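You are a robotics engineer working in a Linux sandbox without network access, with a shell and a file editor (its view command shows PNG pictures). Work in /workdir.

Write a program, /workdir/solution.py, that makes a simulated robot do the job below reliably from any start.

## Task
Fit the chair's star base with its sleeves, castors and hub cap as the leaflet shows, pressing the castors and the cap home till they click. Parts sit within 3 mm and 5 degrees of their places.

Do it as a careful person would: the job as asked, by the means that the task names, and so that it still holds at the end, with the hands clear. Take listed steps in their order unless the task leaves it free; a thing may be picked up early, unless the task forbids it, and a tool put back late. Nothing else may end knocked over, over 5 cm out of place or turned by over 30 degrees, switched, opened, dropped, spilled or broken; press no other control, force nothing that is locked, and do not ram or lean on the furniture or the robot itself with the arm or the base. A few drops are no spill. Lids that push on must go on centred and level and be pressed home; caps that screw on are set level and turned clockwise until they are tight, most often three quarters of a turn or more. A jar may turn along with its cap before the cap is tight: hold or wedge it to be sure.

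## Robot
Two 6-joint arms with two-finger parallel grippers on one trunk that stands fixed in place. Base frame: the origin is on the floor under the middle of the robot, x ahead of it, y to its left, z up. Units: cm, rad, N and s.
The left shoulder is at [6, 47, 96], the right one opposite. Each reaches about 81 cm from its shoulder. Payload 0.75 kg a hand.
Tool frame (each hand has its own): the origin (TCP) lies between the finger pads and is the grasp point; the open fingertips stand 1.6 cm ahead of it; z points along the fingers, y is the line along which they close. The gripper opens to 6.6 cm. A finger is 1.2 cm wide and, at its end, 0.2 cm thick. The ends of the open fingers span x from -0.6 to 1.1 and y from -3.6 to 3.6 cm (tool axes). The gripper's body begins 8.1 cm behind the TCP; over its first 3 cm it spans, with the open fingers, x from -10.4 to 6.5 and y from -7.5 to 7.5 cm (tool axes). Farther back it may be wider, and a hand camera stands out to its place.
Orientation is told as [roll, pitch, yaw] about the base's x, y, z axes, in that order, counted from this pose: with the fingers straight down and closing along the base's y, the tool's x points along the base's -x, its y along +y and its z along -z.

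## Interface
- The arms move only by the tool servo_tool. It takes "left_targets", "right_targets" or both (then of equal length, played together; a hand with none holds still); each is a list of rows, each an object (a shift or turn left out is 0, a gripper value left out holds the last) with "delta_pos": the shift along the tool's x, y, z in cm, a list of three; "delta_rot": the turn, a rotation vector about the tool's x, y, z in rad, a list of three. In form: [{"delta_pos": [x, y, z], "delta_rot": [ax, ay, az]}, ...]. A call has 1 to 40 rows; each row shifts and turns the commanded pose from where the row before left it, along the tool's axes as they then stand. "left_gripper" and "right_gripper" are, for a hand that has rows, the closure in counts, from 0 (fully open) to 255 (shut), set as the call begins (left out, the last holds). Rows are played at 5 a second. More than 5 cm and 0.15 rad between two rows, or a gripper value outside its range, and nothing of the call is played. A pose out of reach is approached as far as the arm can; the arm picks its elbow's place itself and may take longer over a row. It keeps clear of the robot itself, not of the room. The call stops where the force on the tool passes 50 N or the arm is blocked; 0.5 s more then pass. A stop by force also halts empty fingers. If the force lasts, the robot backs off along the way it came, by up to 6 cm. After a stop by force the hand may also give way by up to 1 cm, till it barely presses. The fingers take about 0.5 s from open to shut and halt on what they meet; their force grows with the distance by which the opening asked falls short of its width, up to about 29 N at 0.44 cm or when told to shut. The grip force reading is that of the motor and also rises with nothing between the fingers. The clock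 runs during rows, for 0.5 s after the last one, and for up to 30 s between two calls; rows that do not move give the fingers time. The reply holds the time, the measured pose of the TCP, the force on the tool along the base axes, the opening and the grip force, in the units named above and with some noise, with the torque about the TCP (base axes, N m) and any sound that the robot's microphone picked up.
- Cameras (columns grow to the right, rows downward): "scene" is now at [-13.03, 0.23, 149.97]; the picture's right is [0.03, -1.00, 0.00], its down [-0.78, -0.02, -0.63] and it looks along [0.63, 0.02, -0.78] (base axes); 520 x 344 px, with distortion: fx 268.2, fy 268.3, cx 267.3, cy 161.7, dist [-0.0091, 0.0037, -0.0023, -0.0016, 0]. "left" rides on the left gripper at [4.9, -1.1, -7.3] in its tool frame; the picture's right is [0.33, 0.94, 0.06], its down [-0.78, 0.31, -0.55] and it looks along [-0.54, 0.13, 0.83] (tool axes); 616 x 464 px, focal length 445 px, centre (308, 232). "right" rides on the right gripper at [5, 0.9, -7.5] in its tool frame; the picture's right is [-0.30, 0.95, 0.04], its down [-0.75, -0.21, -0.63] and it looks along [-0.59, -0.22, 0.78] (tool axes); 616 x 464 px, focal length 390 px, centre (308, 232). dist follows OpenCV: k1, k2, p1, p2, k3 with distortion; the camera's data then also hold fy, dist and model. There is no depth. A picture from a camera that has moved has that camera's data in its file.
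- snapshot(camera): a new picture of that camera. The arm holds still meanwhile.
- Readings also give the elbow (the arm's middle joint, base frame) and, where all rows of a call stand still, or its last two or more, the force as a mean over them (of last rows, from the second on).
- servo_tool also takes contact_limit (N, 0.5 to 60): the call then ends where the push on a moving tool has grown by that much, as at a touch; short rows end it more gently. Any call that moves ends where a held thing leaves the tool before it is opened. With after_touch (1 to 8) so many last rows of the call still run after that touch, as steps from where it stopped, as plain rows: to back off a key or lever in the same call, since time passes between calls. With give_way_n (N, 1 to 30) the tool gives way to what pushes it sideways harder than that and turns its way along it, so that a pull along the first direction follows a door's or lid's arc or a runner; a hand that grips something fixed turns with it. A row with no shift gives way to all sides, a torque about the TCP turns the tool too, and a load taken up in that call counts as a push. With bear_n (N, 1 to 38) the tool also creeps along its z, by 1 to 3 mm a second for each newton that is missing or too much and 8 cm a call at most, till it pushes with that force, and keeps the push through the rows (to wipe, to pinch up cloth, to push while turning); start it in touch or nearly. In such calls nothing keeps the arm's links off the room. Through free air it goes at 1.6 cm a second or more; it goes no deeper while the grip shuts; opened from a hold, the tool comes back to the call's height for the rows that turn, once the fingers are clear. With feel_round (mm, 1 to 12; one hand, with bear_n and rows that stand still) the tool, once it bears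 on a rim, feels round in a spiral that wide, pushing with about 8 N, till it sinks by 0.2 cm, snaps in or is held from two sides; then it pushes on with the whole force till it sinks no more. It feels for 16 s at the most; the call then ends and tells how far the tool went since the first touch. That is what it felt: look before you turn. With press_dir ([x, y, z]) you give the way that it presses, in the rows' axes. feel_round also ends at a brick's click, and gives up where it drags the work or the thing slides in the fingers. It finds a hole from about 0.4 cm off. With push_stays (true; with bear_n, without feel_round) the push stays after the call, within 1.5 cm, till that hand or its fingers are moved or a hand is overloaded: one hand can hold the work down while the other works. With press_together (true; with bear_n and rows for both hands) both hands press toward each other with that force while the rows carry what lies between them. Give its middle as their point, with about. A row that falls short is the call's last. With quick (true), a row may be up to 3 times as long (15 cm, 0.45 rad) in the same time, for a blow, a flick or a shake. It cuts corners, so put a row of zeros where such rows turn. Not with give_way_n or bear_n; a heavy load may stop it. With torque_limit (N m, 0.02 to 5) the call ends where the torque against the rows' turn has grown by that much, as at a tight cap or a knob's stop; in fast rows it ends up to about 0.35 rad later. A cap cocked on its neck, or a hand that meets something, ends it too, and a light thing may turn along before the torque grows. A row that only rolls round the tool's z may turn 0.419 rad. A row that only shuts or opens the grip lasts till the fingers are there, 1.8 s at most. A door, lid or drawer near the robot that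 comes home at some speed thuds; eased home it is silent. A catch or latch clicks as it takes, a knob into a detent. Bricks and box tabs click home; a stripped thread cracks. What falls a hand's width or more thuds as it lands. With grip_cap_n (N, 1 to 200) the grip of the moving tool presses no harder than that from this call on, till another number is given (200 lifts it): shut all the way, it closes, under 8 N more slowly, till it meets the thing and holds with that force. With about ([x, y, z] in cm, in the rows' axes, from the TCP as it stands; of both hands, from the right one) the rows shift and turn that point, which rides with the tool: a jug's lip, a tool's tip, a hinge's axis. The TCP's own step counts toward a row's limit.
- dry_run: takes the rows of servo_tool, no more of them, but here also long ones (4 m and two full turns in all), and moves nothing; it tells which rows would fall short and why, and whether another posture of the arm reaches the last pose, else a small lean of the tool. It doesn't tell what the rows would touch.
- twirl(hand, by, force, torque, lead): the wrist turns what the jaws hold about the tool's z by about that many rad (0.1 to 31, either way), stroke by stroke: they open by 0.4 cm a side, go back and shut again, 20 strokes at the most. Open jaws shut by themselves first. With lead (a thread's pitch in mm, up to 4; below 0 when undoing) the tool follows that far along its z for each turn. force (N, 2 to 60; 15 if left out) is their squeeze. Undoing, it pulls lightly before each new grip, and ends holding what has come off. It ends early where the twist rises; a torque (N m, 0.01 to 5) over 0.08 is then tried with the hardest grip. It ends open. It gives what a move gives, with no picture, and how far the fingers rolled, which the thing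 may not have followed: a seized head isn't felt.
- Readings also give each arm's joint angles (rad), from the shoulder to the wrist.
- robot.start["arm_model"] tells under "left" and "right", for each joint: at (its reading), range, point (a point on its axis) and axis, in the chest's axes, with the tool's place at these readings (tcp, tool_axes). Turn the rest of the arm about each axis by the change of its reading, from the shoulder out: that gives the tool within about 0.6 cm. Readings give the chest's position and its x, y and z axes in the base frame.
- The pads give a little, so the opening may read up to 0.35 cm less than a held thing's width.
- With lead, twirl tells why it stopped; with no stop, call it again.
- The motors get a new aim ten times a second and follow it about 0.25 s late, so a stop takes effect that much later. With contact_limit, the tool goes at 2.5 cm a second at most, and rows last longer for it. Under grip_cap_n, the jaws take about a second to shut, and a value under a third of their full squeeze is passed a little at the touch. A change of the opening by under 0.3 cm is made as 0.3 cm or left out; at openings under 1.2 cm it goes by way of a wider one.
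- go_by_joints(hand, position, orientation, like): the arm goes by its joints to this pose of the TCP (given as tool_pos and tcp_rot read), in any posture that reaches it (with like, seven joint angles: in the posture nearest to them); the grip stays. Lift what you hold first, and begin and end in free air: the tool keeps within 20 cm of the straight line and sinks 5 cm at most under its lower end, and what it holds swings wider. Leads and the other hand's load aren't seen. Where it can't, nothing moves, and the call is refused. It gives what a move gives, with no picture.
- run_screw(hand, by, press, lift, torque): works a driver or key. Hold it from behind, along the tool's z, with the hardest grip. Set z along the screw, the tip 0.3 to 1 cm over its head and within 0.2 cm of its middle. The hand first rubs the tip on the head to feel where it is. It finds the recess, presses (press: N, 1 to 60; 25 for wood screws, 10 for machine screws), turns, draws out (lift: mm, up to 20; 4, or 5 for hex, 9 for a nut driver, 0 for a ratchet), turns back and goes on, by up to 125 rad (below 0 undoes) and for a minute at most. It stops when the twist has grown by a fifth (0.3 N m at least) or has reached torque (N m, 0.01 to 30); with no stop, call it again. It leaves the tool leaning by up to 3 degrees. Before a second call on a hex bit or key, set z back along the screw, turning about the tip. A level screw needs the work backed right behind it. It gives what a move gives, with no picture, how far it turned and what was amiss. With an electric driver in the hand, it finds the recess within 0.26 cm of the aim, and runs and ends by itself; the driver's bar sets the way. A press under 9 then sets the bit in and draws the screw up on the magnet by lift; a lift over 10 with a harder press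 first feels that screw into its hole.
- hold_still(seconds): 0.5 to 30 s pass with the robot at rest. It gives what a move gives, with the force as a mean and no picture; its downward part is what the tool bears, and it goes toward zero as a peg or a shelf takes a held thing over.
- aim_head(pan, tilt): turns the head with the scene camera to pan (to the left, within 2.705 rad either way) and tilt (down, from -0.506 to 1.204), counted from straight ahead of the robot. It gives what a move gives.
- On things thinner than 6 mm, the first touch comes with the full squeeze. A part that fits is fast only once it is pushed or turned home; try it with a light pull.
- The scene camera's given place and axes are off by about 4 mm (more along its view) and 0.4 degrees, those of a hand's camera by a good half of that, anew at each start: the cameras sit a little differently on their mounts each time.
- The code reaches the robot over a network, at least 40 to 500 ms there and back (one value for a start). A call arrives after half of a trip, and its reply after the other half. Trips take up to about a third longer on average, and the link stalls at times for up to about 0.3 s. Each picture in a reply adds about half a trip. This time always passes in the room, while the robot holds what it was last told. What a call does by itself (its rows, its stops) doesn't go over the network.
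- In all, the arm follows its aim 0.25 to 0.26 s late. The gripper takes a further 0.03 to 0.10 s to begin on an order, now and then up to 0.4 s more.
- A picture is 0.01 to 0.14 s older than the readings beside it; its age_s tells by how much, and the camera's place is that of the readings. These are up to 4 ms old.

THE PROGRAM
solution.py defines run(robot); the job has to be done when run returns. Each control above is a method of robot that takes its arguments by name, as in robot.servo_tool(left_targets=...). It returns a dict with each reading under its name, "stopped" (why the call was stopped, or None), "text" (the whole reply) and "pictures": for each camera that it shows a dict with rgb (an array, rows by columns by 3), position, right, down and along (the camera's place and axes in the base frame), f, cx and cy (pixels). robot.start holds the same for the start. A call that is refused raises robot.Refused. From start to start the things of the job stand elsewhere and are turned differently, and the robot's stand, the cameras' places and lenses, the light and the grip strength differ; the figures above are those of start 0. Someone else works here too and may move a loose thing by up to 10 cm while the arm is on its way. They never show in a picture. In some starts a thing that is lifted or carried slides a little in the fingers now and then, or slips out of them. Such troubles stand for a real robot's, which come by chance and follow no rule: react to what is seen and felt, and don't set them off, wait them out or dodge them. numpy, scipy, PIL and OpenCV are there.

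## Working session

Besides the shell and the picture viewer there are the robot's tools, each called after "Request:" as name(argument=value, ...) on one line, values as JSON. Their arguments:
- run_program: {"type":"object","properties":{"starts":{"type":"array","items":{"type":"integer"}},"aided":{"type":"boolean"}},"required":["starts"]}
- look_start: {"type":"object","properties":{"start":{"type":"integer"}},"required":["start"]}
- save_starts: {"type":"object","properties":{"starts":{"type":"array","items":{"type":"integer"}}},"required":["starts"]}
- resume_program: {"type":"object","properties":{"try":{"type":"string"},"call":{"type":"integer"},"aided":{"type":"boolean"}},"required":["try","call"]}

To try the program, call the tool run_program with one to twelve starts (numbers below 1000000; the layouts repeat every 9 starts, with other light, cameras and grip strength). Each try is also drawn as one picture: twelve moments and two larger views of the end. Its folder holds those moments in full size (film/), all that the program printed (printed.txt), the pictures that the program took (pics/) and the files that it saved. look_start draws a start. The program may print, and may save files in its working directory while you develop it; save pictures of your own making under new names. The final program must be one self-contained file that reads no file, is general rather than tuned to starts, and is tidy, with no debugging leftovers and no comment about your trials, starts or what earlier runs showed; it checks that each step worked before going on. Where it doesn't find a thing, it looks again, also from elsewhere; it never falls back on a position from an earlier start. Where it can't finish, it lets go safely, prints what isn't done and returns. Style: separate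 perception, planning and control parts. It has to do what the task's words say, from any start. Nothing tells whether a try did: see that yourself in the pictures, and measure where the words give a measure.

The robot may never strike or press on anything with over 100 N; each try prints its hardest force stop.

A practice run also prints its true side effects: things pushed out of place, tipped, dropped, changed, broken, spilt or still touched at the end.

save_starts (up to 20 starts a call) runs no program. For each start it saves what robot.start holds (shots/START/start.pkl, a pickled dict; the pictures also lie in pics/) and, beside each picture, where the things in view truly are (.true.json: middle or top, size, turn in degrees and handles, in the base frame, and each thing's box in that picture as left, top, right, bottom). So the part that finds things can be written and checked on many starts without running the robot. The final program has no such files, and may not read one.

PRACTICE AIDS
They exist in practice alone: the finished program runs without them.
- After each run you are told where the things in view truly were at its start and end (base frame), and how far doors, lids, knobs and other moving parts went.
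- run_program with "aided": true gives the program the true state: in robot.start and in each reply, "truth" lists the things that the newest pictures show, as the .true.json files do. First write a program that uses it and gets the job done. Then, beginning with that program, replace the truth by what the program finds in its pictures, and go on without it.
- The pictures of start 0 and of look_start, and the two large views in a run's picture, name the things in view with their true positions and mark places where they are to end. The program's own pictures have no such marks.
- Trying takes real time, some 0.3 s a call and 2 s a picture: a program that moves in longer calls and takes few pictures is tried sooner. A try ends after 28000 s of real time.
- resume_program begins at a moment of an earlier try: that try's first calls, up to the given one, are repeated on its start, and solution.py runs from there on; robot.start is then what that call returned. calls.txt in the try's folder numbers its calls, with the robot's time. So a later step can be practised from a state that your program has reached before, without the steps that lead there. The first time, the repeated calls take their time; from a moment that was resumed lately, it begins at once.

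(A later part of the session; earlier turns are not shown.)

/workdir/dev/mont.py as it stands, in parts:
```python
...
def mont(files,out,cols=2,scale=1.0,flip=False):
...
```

```bash
cd /workdir; cat src/60_control.py dev/xb.sh dev/debug.py dev/x0.py dev/x1.py dev/mont.py
```

```text
# ======================================================================================
# Control: moving the soft arms to true poses
# ======================================================================================

DEAD_BAND = np.array([3.0, 21.0, 8.5, 3.2, 5.0, 4.3]) * 1e-3  # how far each joint trails its aim


def read_pose(reply, side):
    return pose(reply[side + "_tool_pos"], Rotation.from_euler("xyz", reply[side + "_tcp_rot"]).as_matrix()) @ DOWN


def closure(gap):
    """The gripper's count for an opening."""
    return int(np.clip(round(255 * (1 - gap / OPEN_GAP)), 0, 255))


class Arm:
    """One arm's readings and the pose that its motors aim at."""

    def __init__(self, side, start):
        self.side = side
        self.linkage = Linkage(start["arm_model"][side], start["chest position"])
        self.aim, self.aim_known = read_pose(start, side), False
        self.trim, self.way = np.zeros(6), np.zeros(6)
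        self.read(start)

    def read(self, reply):
        self.q = self.linkage.solve(read_pose(reply, self.side))
        self.gap = reply[self.side + "_finger_gap"]
        self.force = np.array(reply.get(self.side + "_mean force", reply[self.side + "_wrist_force"]), float)

    def lead(self, q):
        """What must be added to the joints' aim against their sag and friction."""
        sag = np.array([0, 0.046 * self.linkage.overhang(q), 0.0065, 0, 0, 0])
        return self.way * DEAD_BAND - sag + self.trim

    def aims_for(self, course):
        """The aims that take the joints through a list of angles."""
        aims, last = [], self.q
        for q in course:
            self.way = np.clip(0.5 * self.way + (q - last) / 0.002, -1, 1)
            aims.append(self.linkage.forward(q + self.lead(q)))
            last = q
        return aims


class Rig:
    """The robot, commanded in true poses."""

    def __init__(self, robot):
        self.robot = robot
        self.arms = {side: Arm(side, robot.start) for side in SIDES}
        self.world = World(robot.start, {side: arm.linkage for side, arm in self.arms.items()})

    def joints(self):
        return {side: arm.q for side, arm in self.arms.items()}

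    def tool(self, side):
        return self.world.tool(side, self.arms[side].q)

    def readings_for(self, side, tool):
        """The joint readings at which the tool truly has a pose."""
        q = self.arms[side].linkage.solve(tool)
        return q - self.world.joint_errors(side, q)

    def call(self, control, **arguments):
        try:
            reply = getattr(self.robot, control)(**arguments)
        except self.robot.Refused as refusal:
            raise Trouble(f"{control} was refused: {refusal}") from None
        for side, arm in self.arms.items():
            before = arm.q
            arm.read(reply)
            self.world.gaps[side] = arm.gap
            self.world.note_motion(side, arm.q - before)
        return reply

    def look(self, camera, blank_fingers=True):
        picture = self.robot.snapshot(camera=camera)["pictures"][camera]
        if camera in SIDES:
            arm = self.arms[camera]
            arm.q = arm.linkage.solve(camera_pose(picture) @ inverse(self.world.mounts[camera]))
        view = View(camera, picture, self.joints())
        if camera in SIDES and blank_fingers:
            view.blank_out(fingers_shape(self.arms[camera].gap), inverse(self.world.mount(camera)))
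        return view

    def play(self, aims, rest=2, gap=None, **options):
        """Send lists of aims, of equal length, for one or both hands; then rest for some rows."""
        rows = {}
        for side, course in aims.items():
            course = [self.arms[side].aim] + course
            steps = [step_between(*pair) for pair in zip(course, course[1:])]
            rows[side] = [{"delta_pos": s[:3].tolist(), "delta_rot": s[3:].tolist()} for s in steps] + [{}] * rest
            self.arms[side].aim = course[-1]
            if gap is not None:
                options[side + "_gripper"] = closure(gap)
        for first in range(0, max(map(len, rows.values())), 40):
            reply = self.call("servo_tool", **options, **{side + "_targets": rows[side][first:first + 40] for side in rows})
            cut_short = reply["stopped"] or "out of reach" in reply["text"]
            if cut_short or "bear_n" in options:
                for arm in (self.arms[side] for side in rows):
                    arm.aim, arm.aim_known = arm.linkage.forward(arm.q + arm.lead(arm.q)), False
                break
        return reply

    def follow(self, paths, **options):
        """Take one or both tools through lists of true poses."""
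        return self.play({side: self.arms[side].aims_for([self.readings_for(side, tool) for tool in path])
                          for side, path in paths.items()}, **options)

    def glide(self, side, goal, stride=3.0, **options):
        return self.follow({side: line(self.tool(side), goal, stride)}, **options)

    def grip(self, side, gap, **options):
        return self.play({side: []}, gap=gap, **options)

    def renew_aim(self, side):
        """After a stop the motors' aim is not known: set it outright.  The hand must be in free air."""
        arm = self.arms[side]
        if not arm.aim_known:
            arm.trim, arm.way = np.zeros(6), np.zeros(6)
            aim = arm.linkage.forward(arm.q + arm.lead(arm.q))
            self.call("go_by_joints", hand=side, position=aim[:3, 3].tolist(), like=arm.linkage.as_read(arm.q),
                      orientation=Rotation.from_matrix((aim @ DOWN)[:3, :3]).as_euler("xyz").tolist())
            arm.aim, arm.aim_known = aim, True


cd /workdir/src; (cat 10_geometry.py; sed -e '/^#PARTS/r parts0.py' 20_shapes.py; cat 30_vision.py 35_belief.py 60_control.py ../dev/debug.py ../dev/x0.py) > ../dev/fw.py; cat ../dev/fw.py ../dev/$1 > ../solution.py; python3 -m py_compile ../solution.py

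# ---- development wrapper
import pickle, time, traceback
np.set_printoptions(suppress=True, precision=2, linewidth=200)
class Spy:
    def __init__(s, robot): s.r=robot; s.start=robot.start; s.Refused=robot.Refused; s.log=[('start',{},robot.start)]; s.last=robot.start; s.truth=robot.start.get('truth'); s.sees=[]
    def __getattr__(s, name):
        def f(**k):
            r=getattr(s.r,name)(**k)
            small=dict(r); small['pictures']={c:{**p,'rgb':None} for c,p in r.get('pictures',{}).items()}
            s.log.append((name,k,small)); s.truth=r.get('truth')
            if 't' in r: s.last=r
            return r
        return f
SPY=None
KNOWN=('t:','_tool_pos','_tcp_rot','_wrist_force','_ft_torque','_finger_gap','_grasp_force','_joint angles','_elbow','joints allow','chest ','head pan','_mean force')
def extra(r): return [l for l in r['text'].split('\n') if not (l.startswith('t:') or any(k in l.split(':')[0] for k in KNOWN[1:]))]
def say(*a): print(f'[{len(SPY.log)-1} {SPY.last["t"]:.0f}s]',*a)
_match=match
def match(view,shape,frame,doubt,screens=()):
    m=_match(view,shape,frame,doubt,screens)
    if SPY is not None:
        o=outline_of(view,shape,frame@nudge(m.step),screens,4.0)
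        SPY.sees.append(dict(call=getattr(view,'call',None),camera=view.camera,n=len(shape),frame=frame,doubt=doubt,step=m.step,support=m.support,count=m.count,pixels=o.pixels.astype(np.float32)))
    return m
_vinit=View.__init__
def _v(s,*a):
    _vinit(s,*a); s.call=len(SPY.log)-1 if SPY else None
View.__init__=_v
def spied(robot,body):
    global SPY
    SPY=Spy(robot)
    try: body(SPY)
    except Exception: print(traceback.format_exc()[-1500:])
    finally: pickle.dump((SPY.log,SPY.sees),open('log.pkl','wb'))
def hand(p,yaw=0.0,tilt=0.0): return pose(p)@turn(z=yaw)@turn(y=-tilt)@DOWN
def truths(name): return [t for t in SPY.truth if t['name']==name]
def see(rig,thing,view,enough=0.5):
    ok=rig.world.see(thing,view,enough); s=SPY.sees[-1]
    say('see',thing.kind.name,view.camera,ok,round(s['support'],2),s['count'],s['step'][:3],np.degrees(s['step'][3:]))
    return ok
def rep(rig,side,r,goal=None,tag=''):
    T=rig.tool(side)
    say(tag,'at',T[:3,3],*(() if goal is None else ('err',T[:3,3]-goal[:3,3],np.degrees(goal[:3,:3]@step_between(goal,T)[3:]))),'F',rig.arms[side].force,'gap',rig.arms[side].gap,r['stopped'] or '',*extra(r))
def settle(rig,side,goal,n=4,tol=0.04,verbose=False):
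    arm=rig.arms[side]
    for i in range(n):
        q=rig.readings_for(side,goal); e=q-arm.q
        d=rig.tool(side)[:3,3]-goal[:3,3]
        if np.hypot(*d[:2])<tol and abs(d[2])<3*tol: break
        arm.trim+=0.6*e
        arm.way=np.clip(arm.way+e/0.002,-0.9,0.9)
        r=rig.play({side:[arm.linkage.forward(q+arm.lead(q))]})
        if verbose: rep(rig,side,r,goal,' settle')
def setup(robot):
    rig=Rig(robot); w=rig.world; T0=robot.start['truth']
    for s,sg in zip(SIDES,(1,-1)):
        rig.renew_aim(s); rig.glide(s,hand([28,40*sg,102]))
        w.see_fingers(rig.look(s,False)); say('fingers',SPY.sees[-1]['support'],w.belief['mount',s])
    v=rig.look('scene'); T0=SPY.truth
    sb=truths('star base')[0]; a=np.radians(sb['yaw']+90)
    hub=np.array(sb['centre'][:2])+2.3*np.array([np.cos(a),np.sin(a)])
    base=Thing(BASE); w.put(base,None,shift(*hub)@turn(z=a+np.pi),[1,1,1e-3,1e-4,1e-4,0.03])
    see(rig,base,v)
    for s,sg in zip(SIDES,(1,-1)):
        for th,r,z,dy,t in ((115,24,102,0,0),(125,16,92,-0.3,0.1),(150,24,88,0.2,0.3),(170,25,98,-0.3,0)):
            th=np.radians(th)*sg
            rig.glide(s,hand([*(hub+r*np.array([np.cos(th),np.sin(th)])),z],th-np.pi*sg+dy*sg,t)); see(rig,base,rig.look(s))
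        rig.glide(s,hand([28,40*sg,102]))
    say('size',w.size,sum(sb['size'][:2])/99.0*24.6/24,'table',w.table,sb['foot_top_z'][0],'hub',w.where(base)[:2,3],hub)
    return rig,w,base,T0
def body(robot):
    rig,w,base,T0=setup(robot); k=w.size; data=[]
    def shot(tag,cam):
        v=rig.look(cam); data.append(dict(tag=tag,call=v.call,cam=cam,camera=w.camera(v),tools={s:rig.tool(s) for s in SIDES},gaps=dict(w.gaps),truth=SPY.truth,size=k))
    def aimcam(s,target,dist,yaw,tilt):
        H=hand([0,0,0],yaw,tilt); return pose(target-moved(H@w.mount(s),[0,0,dist]))@H
    for name,s,o,i,dx,dz in (('twin castor','right','left',0,0.45,2.4),('castor sleeve','left','right',0,0.5,2.0),('hub cap','left','right',0,0.5,1.0)):
        sg=1 if s=='left' else -1
        c=np.array([t for t in T0 if t['name']==name][i]['centre']); G=hand(c+[dx,0,dz])
        rig.glide(s,shift(z=16)@G)
        for yaw,tilt in ((-1.0*sg,0.1),(0.7,0.0),(0,0)):
            rig.glide(s,aimcam(s,c,21,yaw,tilt)); shot(name+' rest',s)
        rig.glide(s,shift(z=5)@G); settle(rig,s,shift(z=5)@G,verbose=True); shot(name+' rest',s)
        rep(rig,s,rig.glide(s,G,1.0),G,'down'); settle(rig,s,G,verbose=True); shot(name+' rest',s)
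        rep(rig,s,rig.grip(s,0.0,rest=4),G,'shut'); shot(name+' held',s)
        rig.glide(s,shift(z=4)@G,0.7); rig.glide(s,shift(z=12)@G); shot(name+' held',s)
        H=hand([38,16*sg,90],-0.75*sg); rig.glide(s,H); shot(name+' held',s)
        for yaw,tilt,d in ((0.8,0.75,22),(0.5,0.4,24),(1.3,0.85,22)):
            rig.glide(o,aimcam(o,H[:3,3]-[0,0,2.5],d,yaw*sg,tilt)); shot(name+' held',o)
        rig.glide(o,hand([28,-40*sg,102]))
        rig.glide(s,shift(z=12)@G); rig.glide(s,shift(z=3)@G); settle(rig,s,shift(z=3)@G); rep(rig,s,rig.glide(s,G,0.5),G,'back'); rig.grip(s,6.6); rig.glide(s,shift(z=12)@G); rig.glide(s,hand([28,40*sg,102]))
    pickle.dump(data,open('data.pkl','wb'))
def run(robot): spied(robot,body)
import sys,cv2,numpy as np
def mont(files,out,cols=2,scale=1.0,flip=False):
    ims=[]
    for f in files:
        im=cv2.imread(f) if isinstance(f,str) else f
        if flip: im=im[::-1,::-1].copy()
        im=cv2.resize(im,None,fx=scale,fy=scale,interpolation=cv2.INTER_AREA if scale<1 else cv2.INTER_CUBIC)
        if isinstance(f,str): cv2.putText(im,f.split('/')[-1],(3,14),0,0.5,(0,255,255),1)
        ims.append(im)
    H=max(i.shape[0] for i in ims);W=max(i.shape[1] for i in ims)
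    rows=(len(ims)+cols-1)//cols
    M=np.zeros((rows*H,cols*W,3),np.uint8)
    for k,i in enumerate(ims): M[k//cols*H:k//cols*H+i.shape[0],k%cols*W:k%cols*W+i.shape[1]]=i
    cv2.imwrite(out,M)
if __name__=='__main__':
    mont(sys.argv[5:],sys.argv[1],int(sys.argv[2]),float(sys.argv[3]),int(sys.argv[4]))
```

```bash
cd /workdir; ls runs/009_start1/ runs/009_start1/pics | head -120; python3 -c "
import pickle
d=pickle.load(open('runs/009_start1/data.pkl','rb'))
for x in d: print(x['tag'],x['call'],x['cam'],x['gaps'])
print(d[5]['truth'])
"
```

```text
runs/009_start1/:
calls.txt
data.pkl
film
film.png
log.pkl
pics
printed.txt
solution.py

runs/009_start1/pics:
000_left.json
000_left.png
000_right.json
000_right.png
000_scene.json
000_scene.png
003_left.json
003_left.png
007_right.json
007_right.png
008_scene.json
008_scene.png
010_left.json
010_left.png
013_left.json
013_left.png
015_left.json
015_left.png
018_left.json
018_left.png
022_right.json
022_right.png
024_right.json
024_right.png
027_right.json
027_right.png
029_right.json
029_right.png
035_right.json
035_right.png
037_right.json
037_right.png
040_right.json
040_right.png
047_right.json
047_right.png
055_right.json
055_right.png
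057_right.json
057_right.png
061_right.json
061_right.png
064_right.json
064_right.png
067_left.json
067_left.png
069_left.json
069_left.png
072_left.json
072_left.png
087_left.json
087_left.png
089_left.json
089_left.png
092_left.json
092_left.png
099_left.json
099_left.png
106_left.json
106_left.png
108_left.json
108_left.png
112_left.json
112_left.png
114_left.json
114_left.png
117_right.json
117_right.png
119_right.json
119_right.png
121_right.json
121_right.png
138_left.json
138_left.png
141_left.json
141_left.png
143_left.json
143_left.png
150_left.json
150_left.png
156_left.json
156_left.png
158_left.json
158_left.png
162_left.json
162_left.png
164_left.json
164_left.png
167_right.json
167_right.png
169_right.json
169_right.png
171_right.json
171_right.png
twin castor rest 28 right {'left': 6.61, 'right': 6.61}
twin castor rest 30 right {'left': 6.61, 'right': 6.61}
twin castor rest 32 right {'left': 6.61, 'right': 6.61}
twin castor rest 38 right {'left': 6.61, 'right': 6.61}
twin castor rest 44 right {'left': 6.61, 'right': 6.61}
twin castor held 46 right {'left': 6.61, 'right': 4.6}
twin castor held 49 right {'left': 6.61, 'right': 4.6}
twin castor held 51 right {'left': 6.61, 'right': 4.6}
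twin castor held 53 left {'left': 6.61, 'right': 4.6}
twin castor held 55 left {'left': 6.61, 'right': 4.6}
twin castor held 57 left {'left': 6.61, 'right': 4.6}
castor sleeve rest 68 left {'left': 6.61, 'right': 6.57}
castor sleeve rest 70 left {'left': 6.61, 'right': 6.57}
castor sleeve rest 72 left {'left': 6.61, 'right': 6.57}
castor sleeve rest 78 left {'left': 6.61, 'right': 6.57}
castor sleeve rest 84 left {'left': 6.61, 'right': 6.57}
castor sleeve held 86 left {'left': 2.2, 'right': 6.57}
castor sleeve held 89 left {'left': 2.2, 'right': 6.57}
castor sleeve held 91 left {'left': 2.2, 'right': 6.57}
castor sleeve held 93 right {'left': 2.2, 'right': 6.57}
castor sleeve held 95 right {'left': 2.2, 'right': 6.57}
castor sleeve held 97 right {'left': 2.2, 'right': 6.57}
hub cap rest 111 left {'left': 6.57, 'right': 6.57}
hub cap rest 113 left {'left': 6.57, 'right': 6.57}
hub cap rest 115 left {'left': 6.57, 'right': 6.57}
hub cap rest 121 left {'left': 6.57, 'right': 6.57}
hub cap rest 127 left {'left': 6.57, 'right': 6.57}
hub cap held 129 left {'left': 5.66, 'right': 6.57}
hub cap held 132 left {'left': 5.66, 'right': 6.57}
hub cap held 134 left {'left': 5.66, 'right': 6.57}
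hub cap held 136 right {'left': 5.66, 'right': 6.57}
hub cap held 138 right {'left': 5.66, 'right': 6.57}
hub cap held 140 right {'left': 5.66, 'right': 6.57}
[{'name': 'star base', 'centre': [53.3, 0.7, 76.1], 'size': [50.6, 48.4, 5.2], 'yaw': -89.0, 'tilt': 0, 'foot_top_z': [73.5, 78.7]}, {'name': 'castor sleeve', 'centre': [30.2, 37.1, 76.3], 'size': [2.4, 2.3, 3.1], 'yaw': -73.0, 'tilt': 0, 'foot_top_z': [74.7, 77.8]}, {'name': 'castor sleeve', 'centre': [38.7, 36.6, 76.3], 'size': [2.4, 2.3, 3.1], 'yaw': -106.0, 'tilt': 0, 'foot_top_z': [74.7, 77.8]}, {'name': 'castor sleeve', 'centre': [42.5, 36.0, 76.3], 'size': [2.4, 2.3, 3.1], 'yaw': -102.0, 'tilt': 0, 'foot_top_z': [74.7, 77.8]}, {'name': 'castor sleeve', 'centre': [46.5, 36.5, 76.3], 'size': [2.4, 2.3, 3.1], 'yaw': -82.0, 'tilt': 0, 'foot_top_z': [74.7, 77.8]}, {'name': 'castor sleeve', 'centre': [53.0, 35.9, 76.3], 'size': [2.4, 2.3, 3.1], 'yaw': -72.0, 'tilt': 0, 'foot_top_z': [74.7, 77.8]}, {'name': 'twin castor', 'centre': [35.0, -36.3, 78.2], 'size': [5.2, 4.7, 8.3], 'yaw': 0.0, 'tilt': 4, 'foot_top_z': [73.9, 82.6]}, {'name': 'twin castor', 'centre': [35.1, -45.9, 78.2], 'size': [5.2, 4.7, 8.3], 'yaw': 0.0, 'tilt': 4, 'foot_top_z': [73.9, 82.6]}, {'name': 'twin castor', 'centre': [45.0, -36.2, 78.2], 'size': [5.2, 4.7, 8.3], 'yaw': 0.0, 'tilt': 4, 'foot_top_z': [73.9, 82.6]}, {'name': 'twin castor', 'centre': [45.1, -45.8, 78.2], 'size': [5.2, 4.7, 8.3], 'yaw': 0.0, 'tilt': 4, 'foot_top_z': [73.9, 82.6]}, {'name': 'twin castor', 'centre': [55.1, -36.1, 78.2], 'size': [5.2, 4.7, 8.3], 'yaw': 0.0, 'tilt': 4, 'foot_top_z': [73.9, 82.6]}, {'name': 'hub cap', 'centre': [38.4, 51.4, 74.6], 'size': [5.8, 5.8, 2.3], 'yaw': 106.0, 'tilt': 0, 'foot_top_z': [73.5, 75.8]}]
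```

```bash
cd /workdir; P=runs/009_start1/pics; python3 dev/mont.py tmp/m1.png 3 0.85 1 $P/035_right.png $P/037_right.png $P/040_right.png $P/047_right.png $P/055_right.png $P/061_right.png $P/067_left.png $P/069_left.png $P/072_left.png; python3 dev/mont.py tmp/m2.png 3 0.85 1 $P/087_left.png $P/089_left.png $P/092_left.png $P/099_left.png $P/106_left.png $P/112_left.png $P/117_right.png $P/119_right.png $P/121_right.png;  python3 dev/mont.py tmp/m3.png 3 0.85 1 $P/138_left.png $P/141_left.png $P/143_left.png $P/150_left.png $P/156_left.png $P/162_left.png $P/167_right.png $P/169_right.png $P/171_right.png
```

```text
(no output)
```

View /workdir/tmp/m1.png

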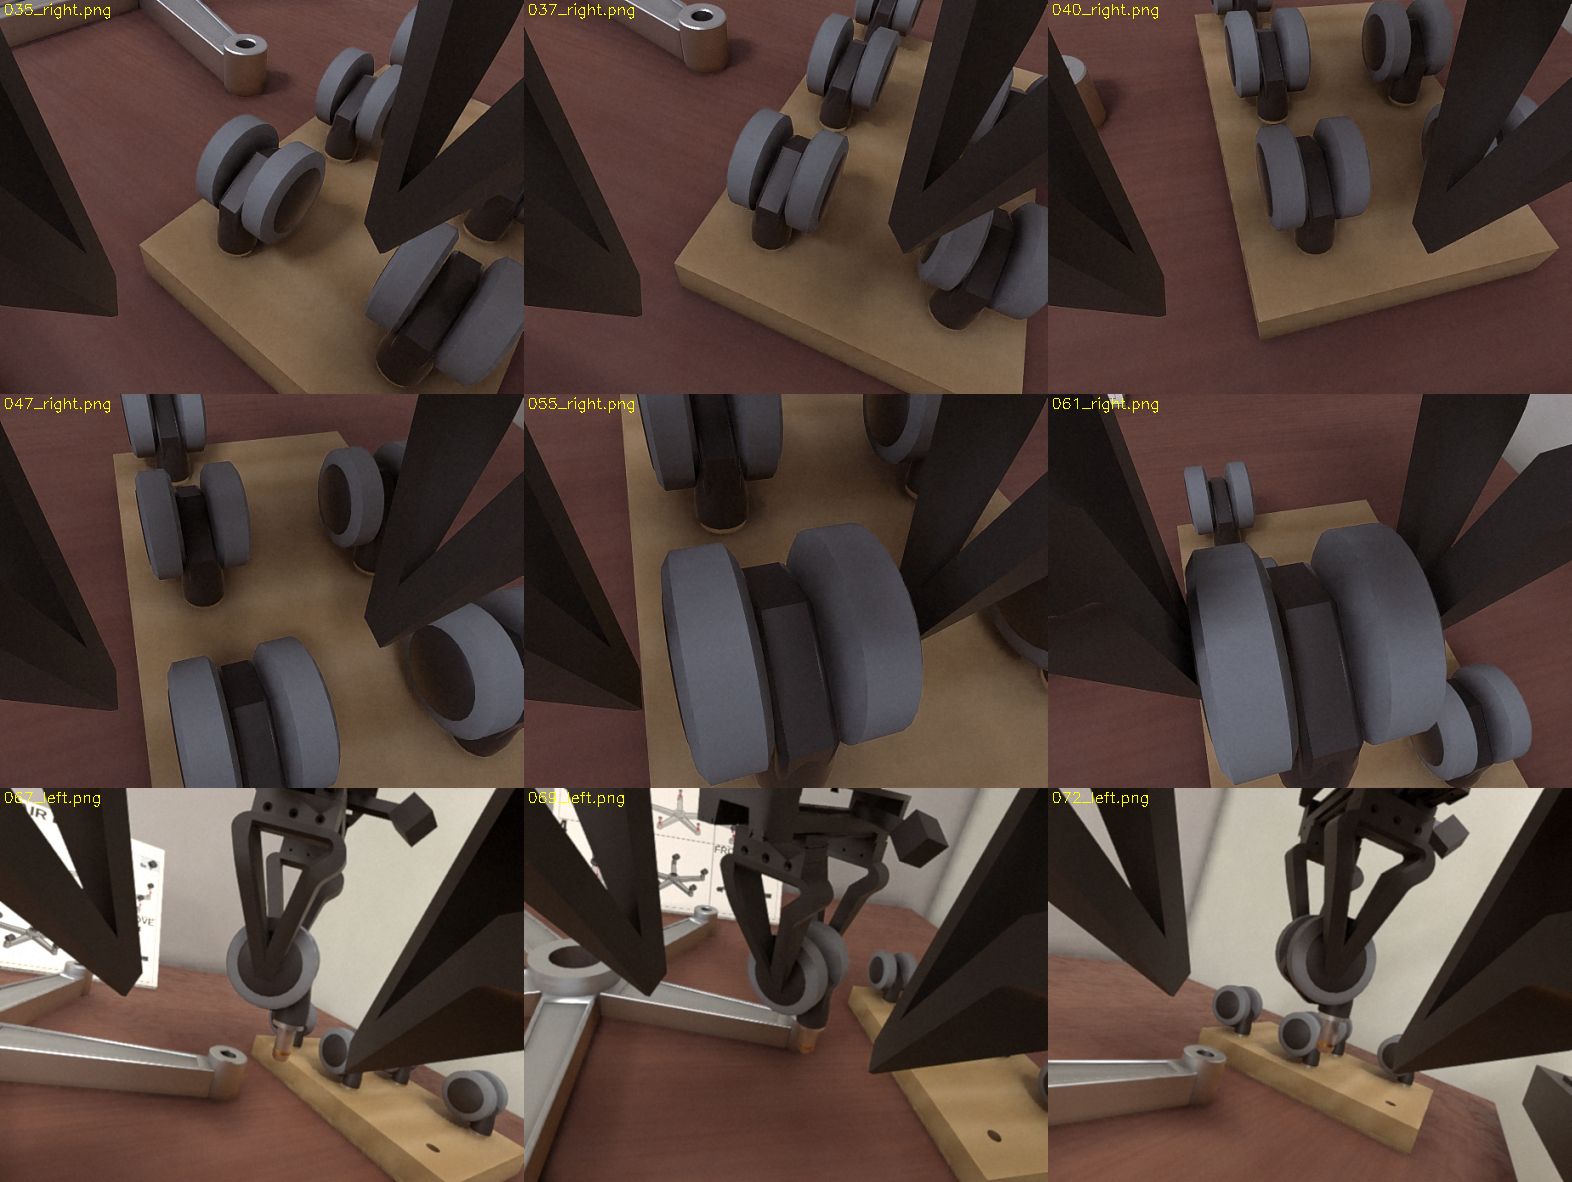

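View /workdir/tmp/m2.png

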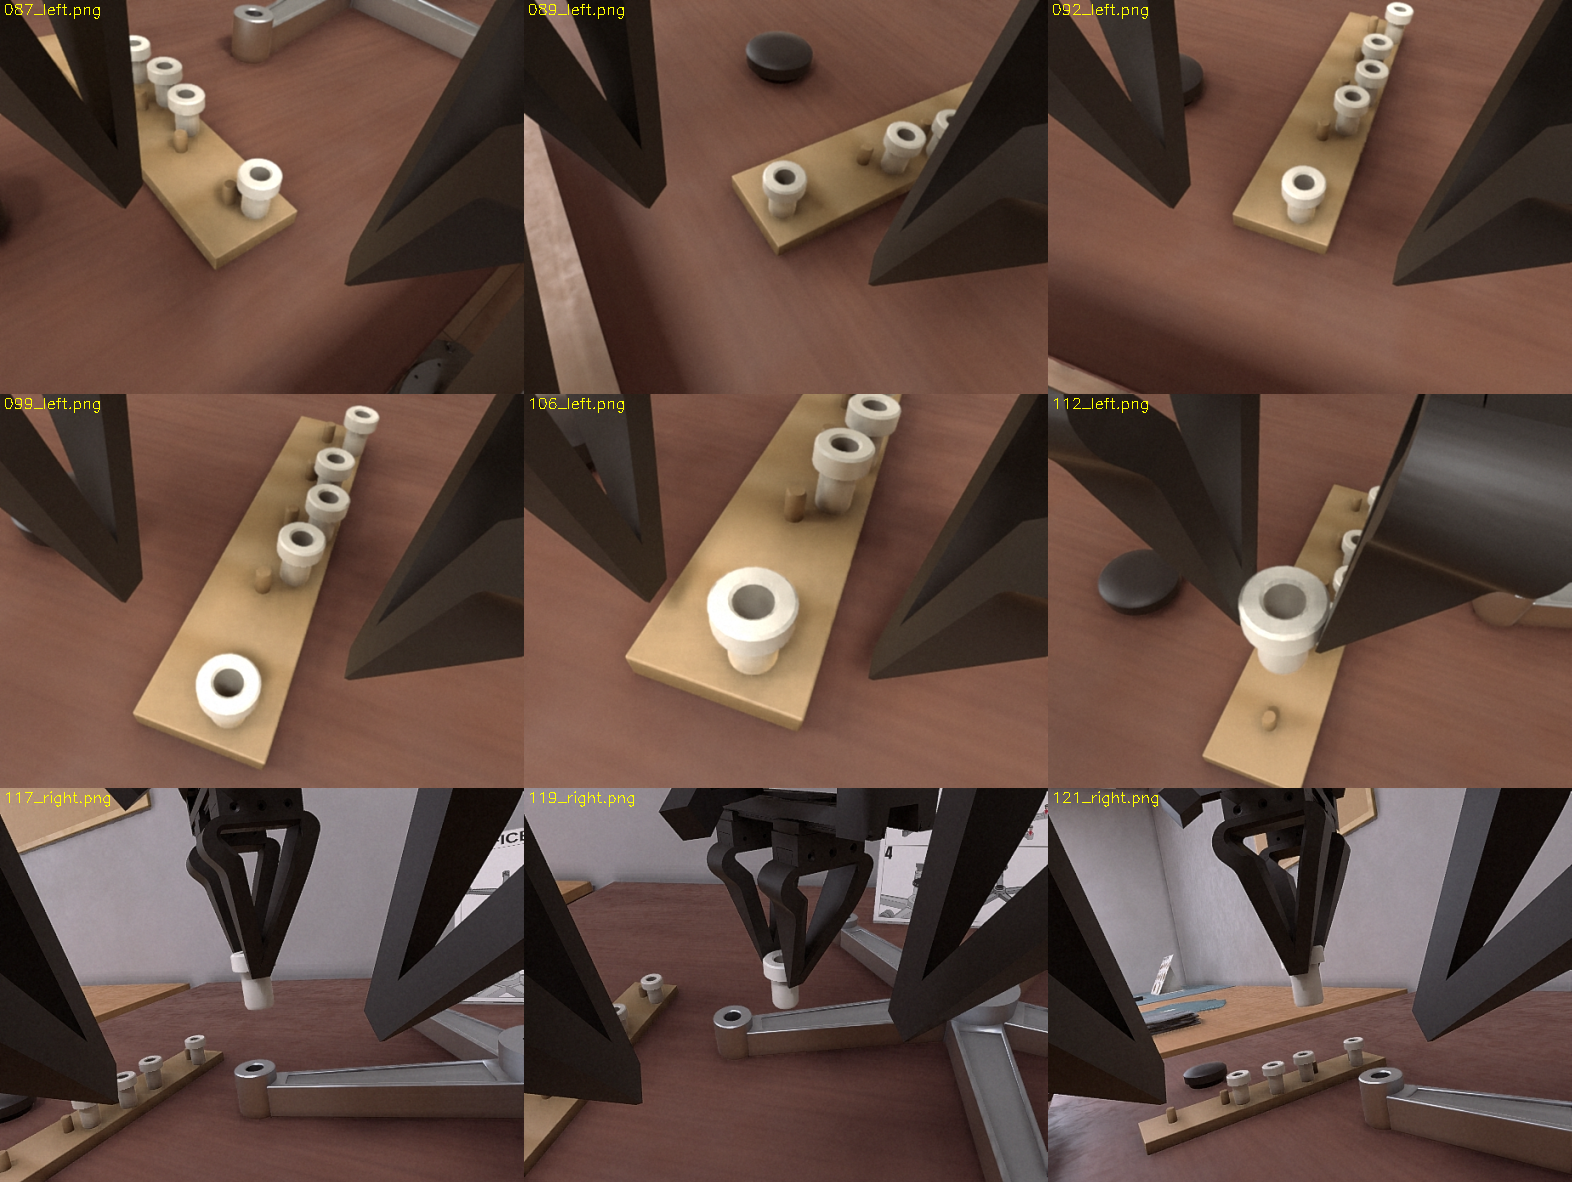

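View /workdir/tmp/m3.png

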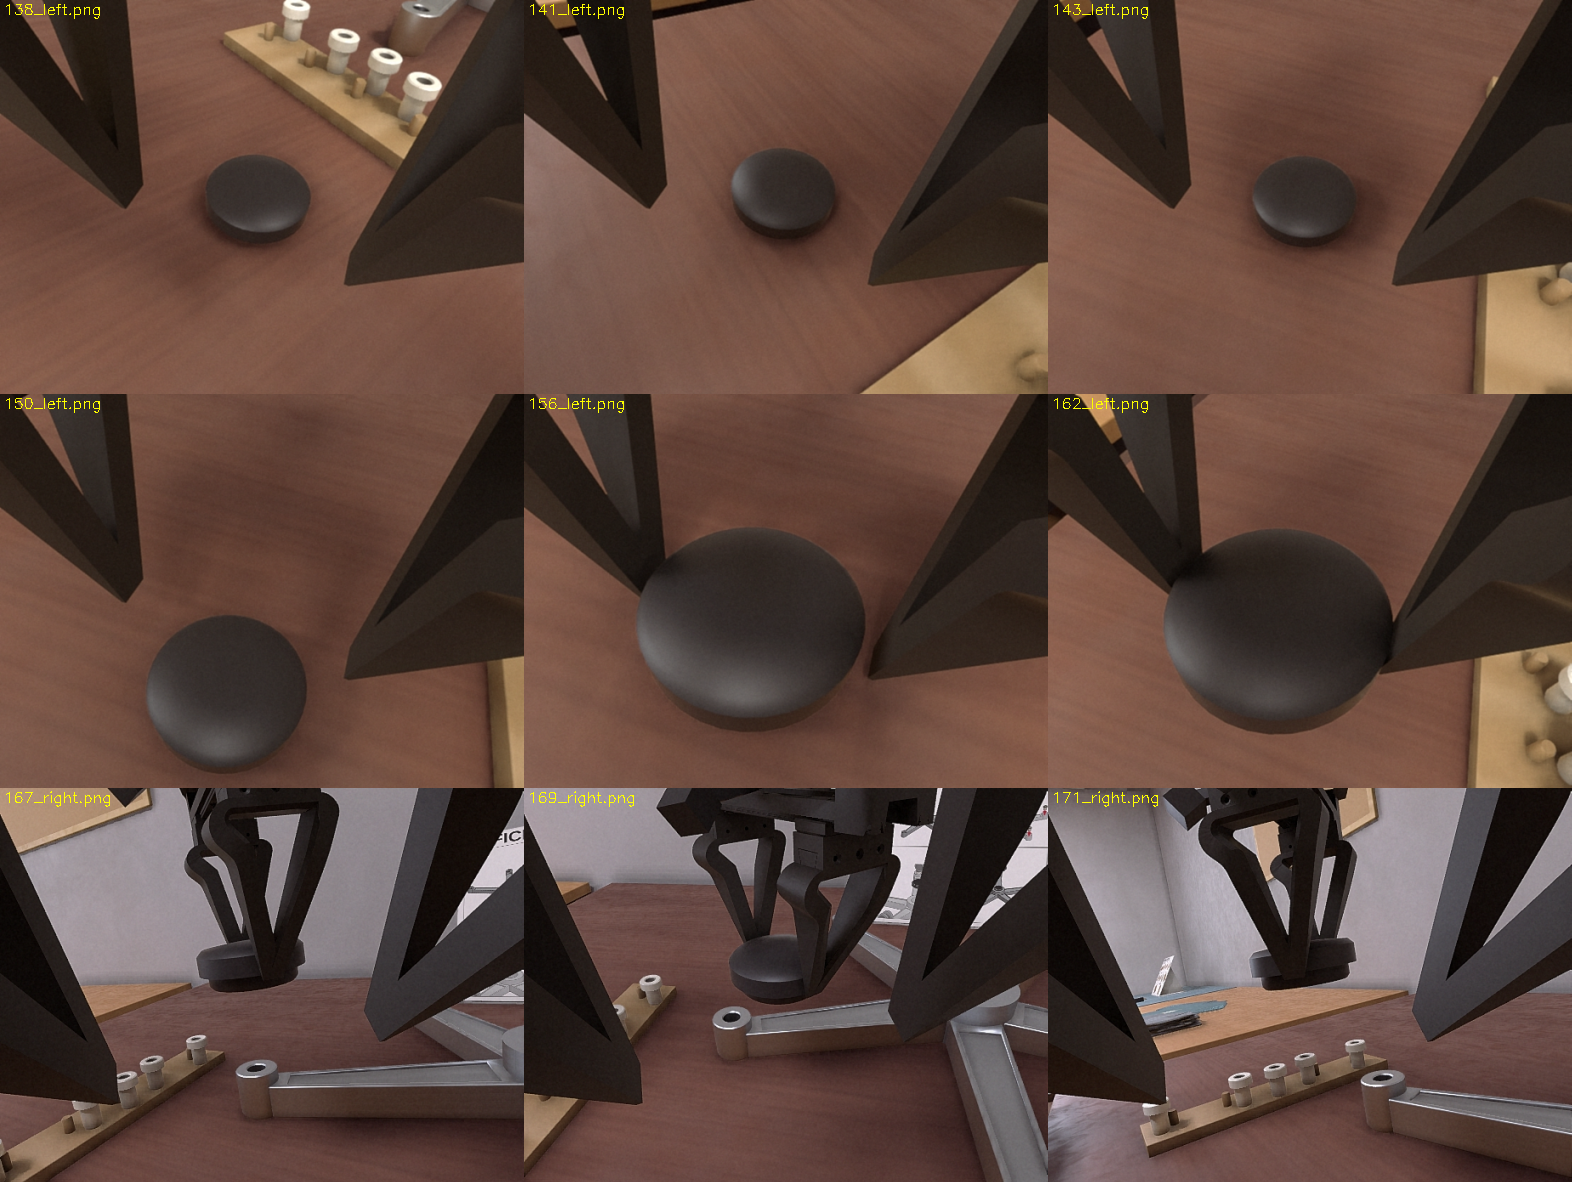

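```bash
cd /workdir; cat > dev/crop.py <<'E'
import cv2,sys,numpy as np
sys.path.insert(0,'dev')
from mont import mont
def crop(f,cx,cy,h,out=520,gamma=0.7,flip=True):
    im=cv2.imread(f)
    if flip: im=im[::-1,::-1]
    im=cv2.copyMakeBorder(im,h,h,h,h,cv2.BORDER_CONSTANT)
    c=im[cy:cy+2*h,cx:cx+2*h]
    c=(255*(c/255.)**gamma).astype(np.uint8)
    return cv2.resize(c,(out,out),interpolation=cv2.INTER_CUBIC)
if __name__=='__main__':
    P='runs/009_start1/pics/'
    mont([crop(P+'067_left.png',320,240,95),crop(P+'069_left.png',320,230,95),crop(P+'072_left.png',325,230,95),
      crop(P+'117_right.png',300,225,45),crop(P+'119_right.png',308,225,45),crop(P+'121_right.png',305,220,45),
      crop(P+'167_right.png',295,205,75,gamma=.5),crop(P+'169_right.png',298,210,75,gamma=.5),crop(P+'171_right.png',300,205,75,gamma=.5)],'tmp/m1.png',3)
E
python3 dev/crop.py
```

```text
(no output)
```

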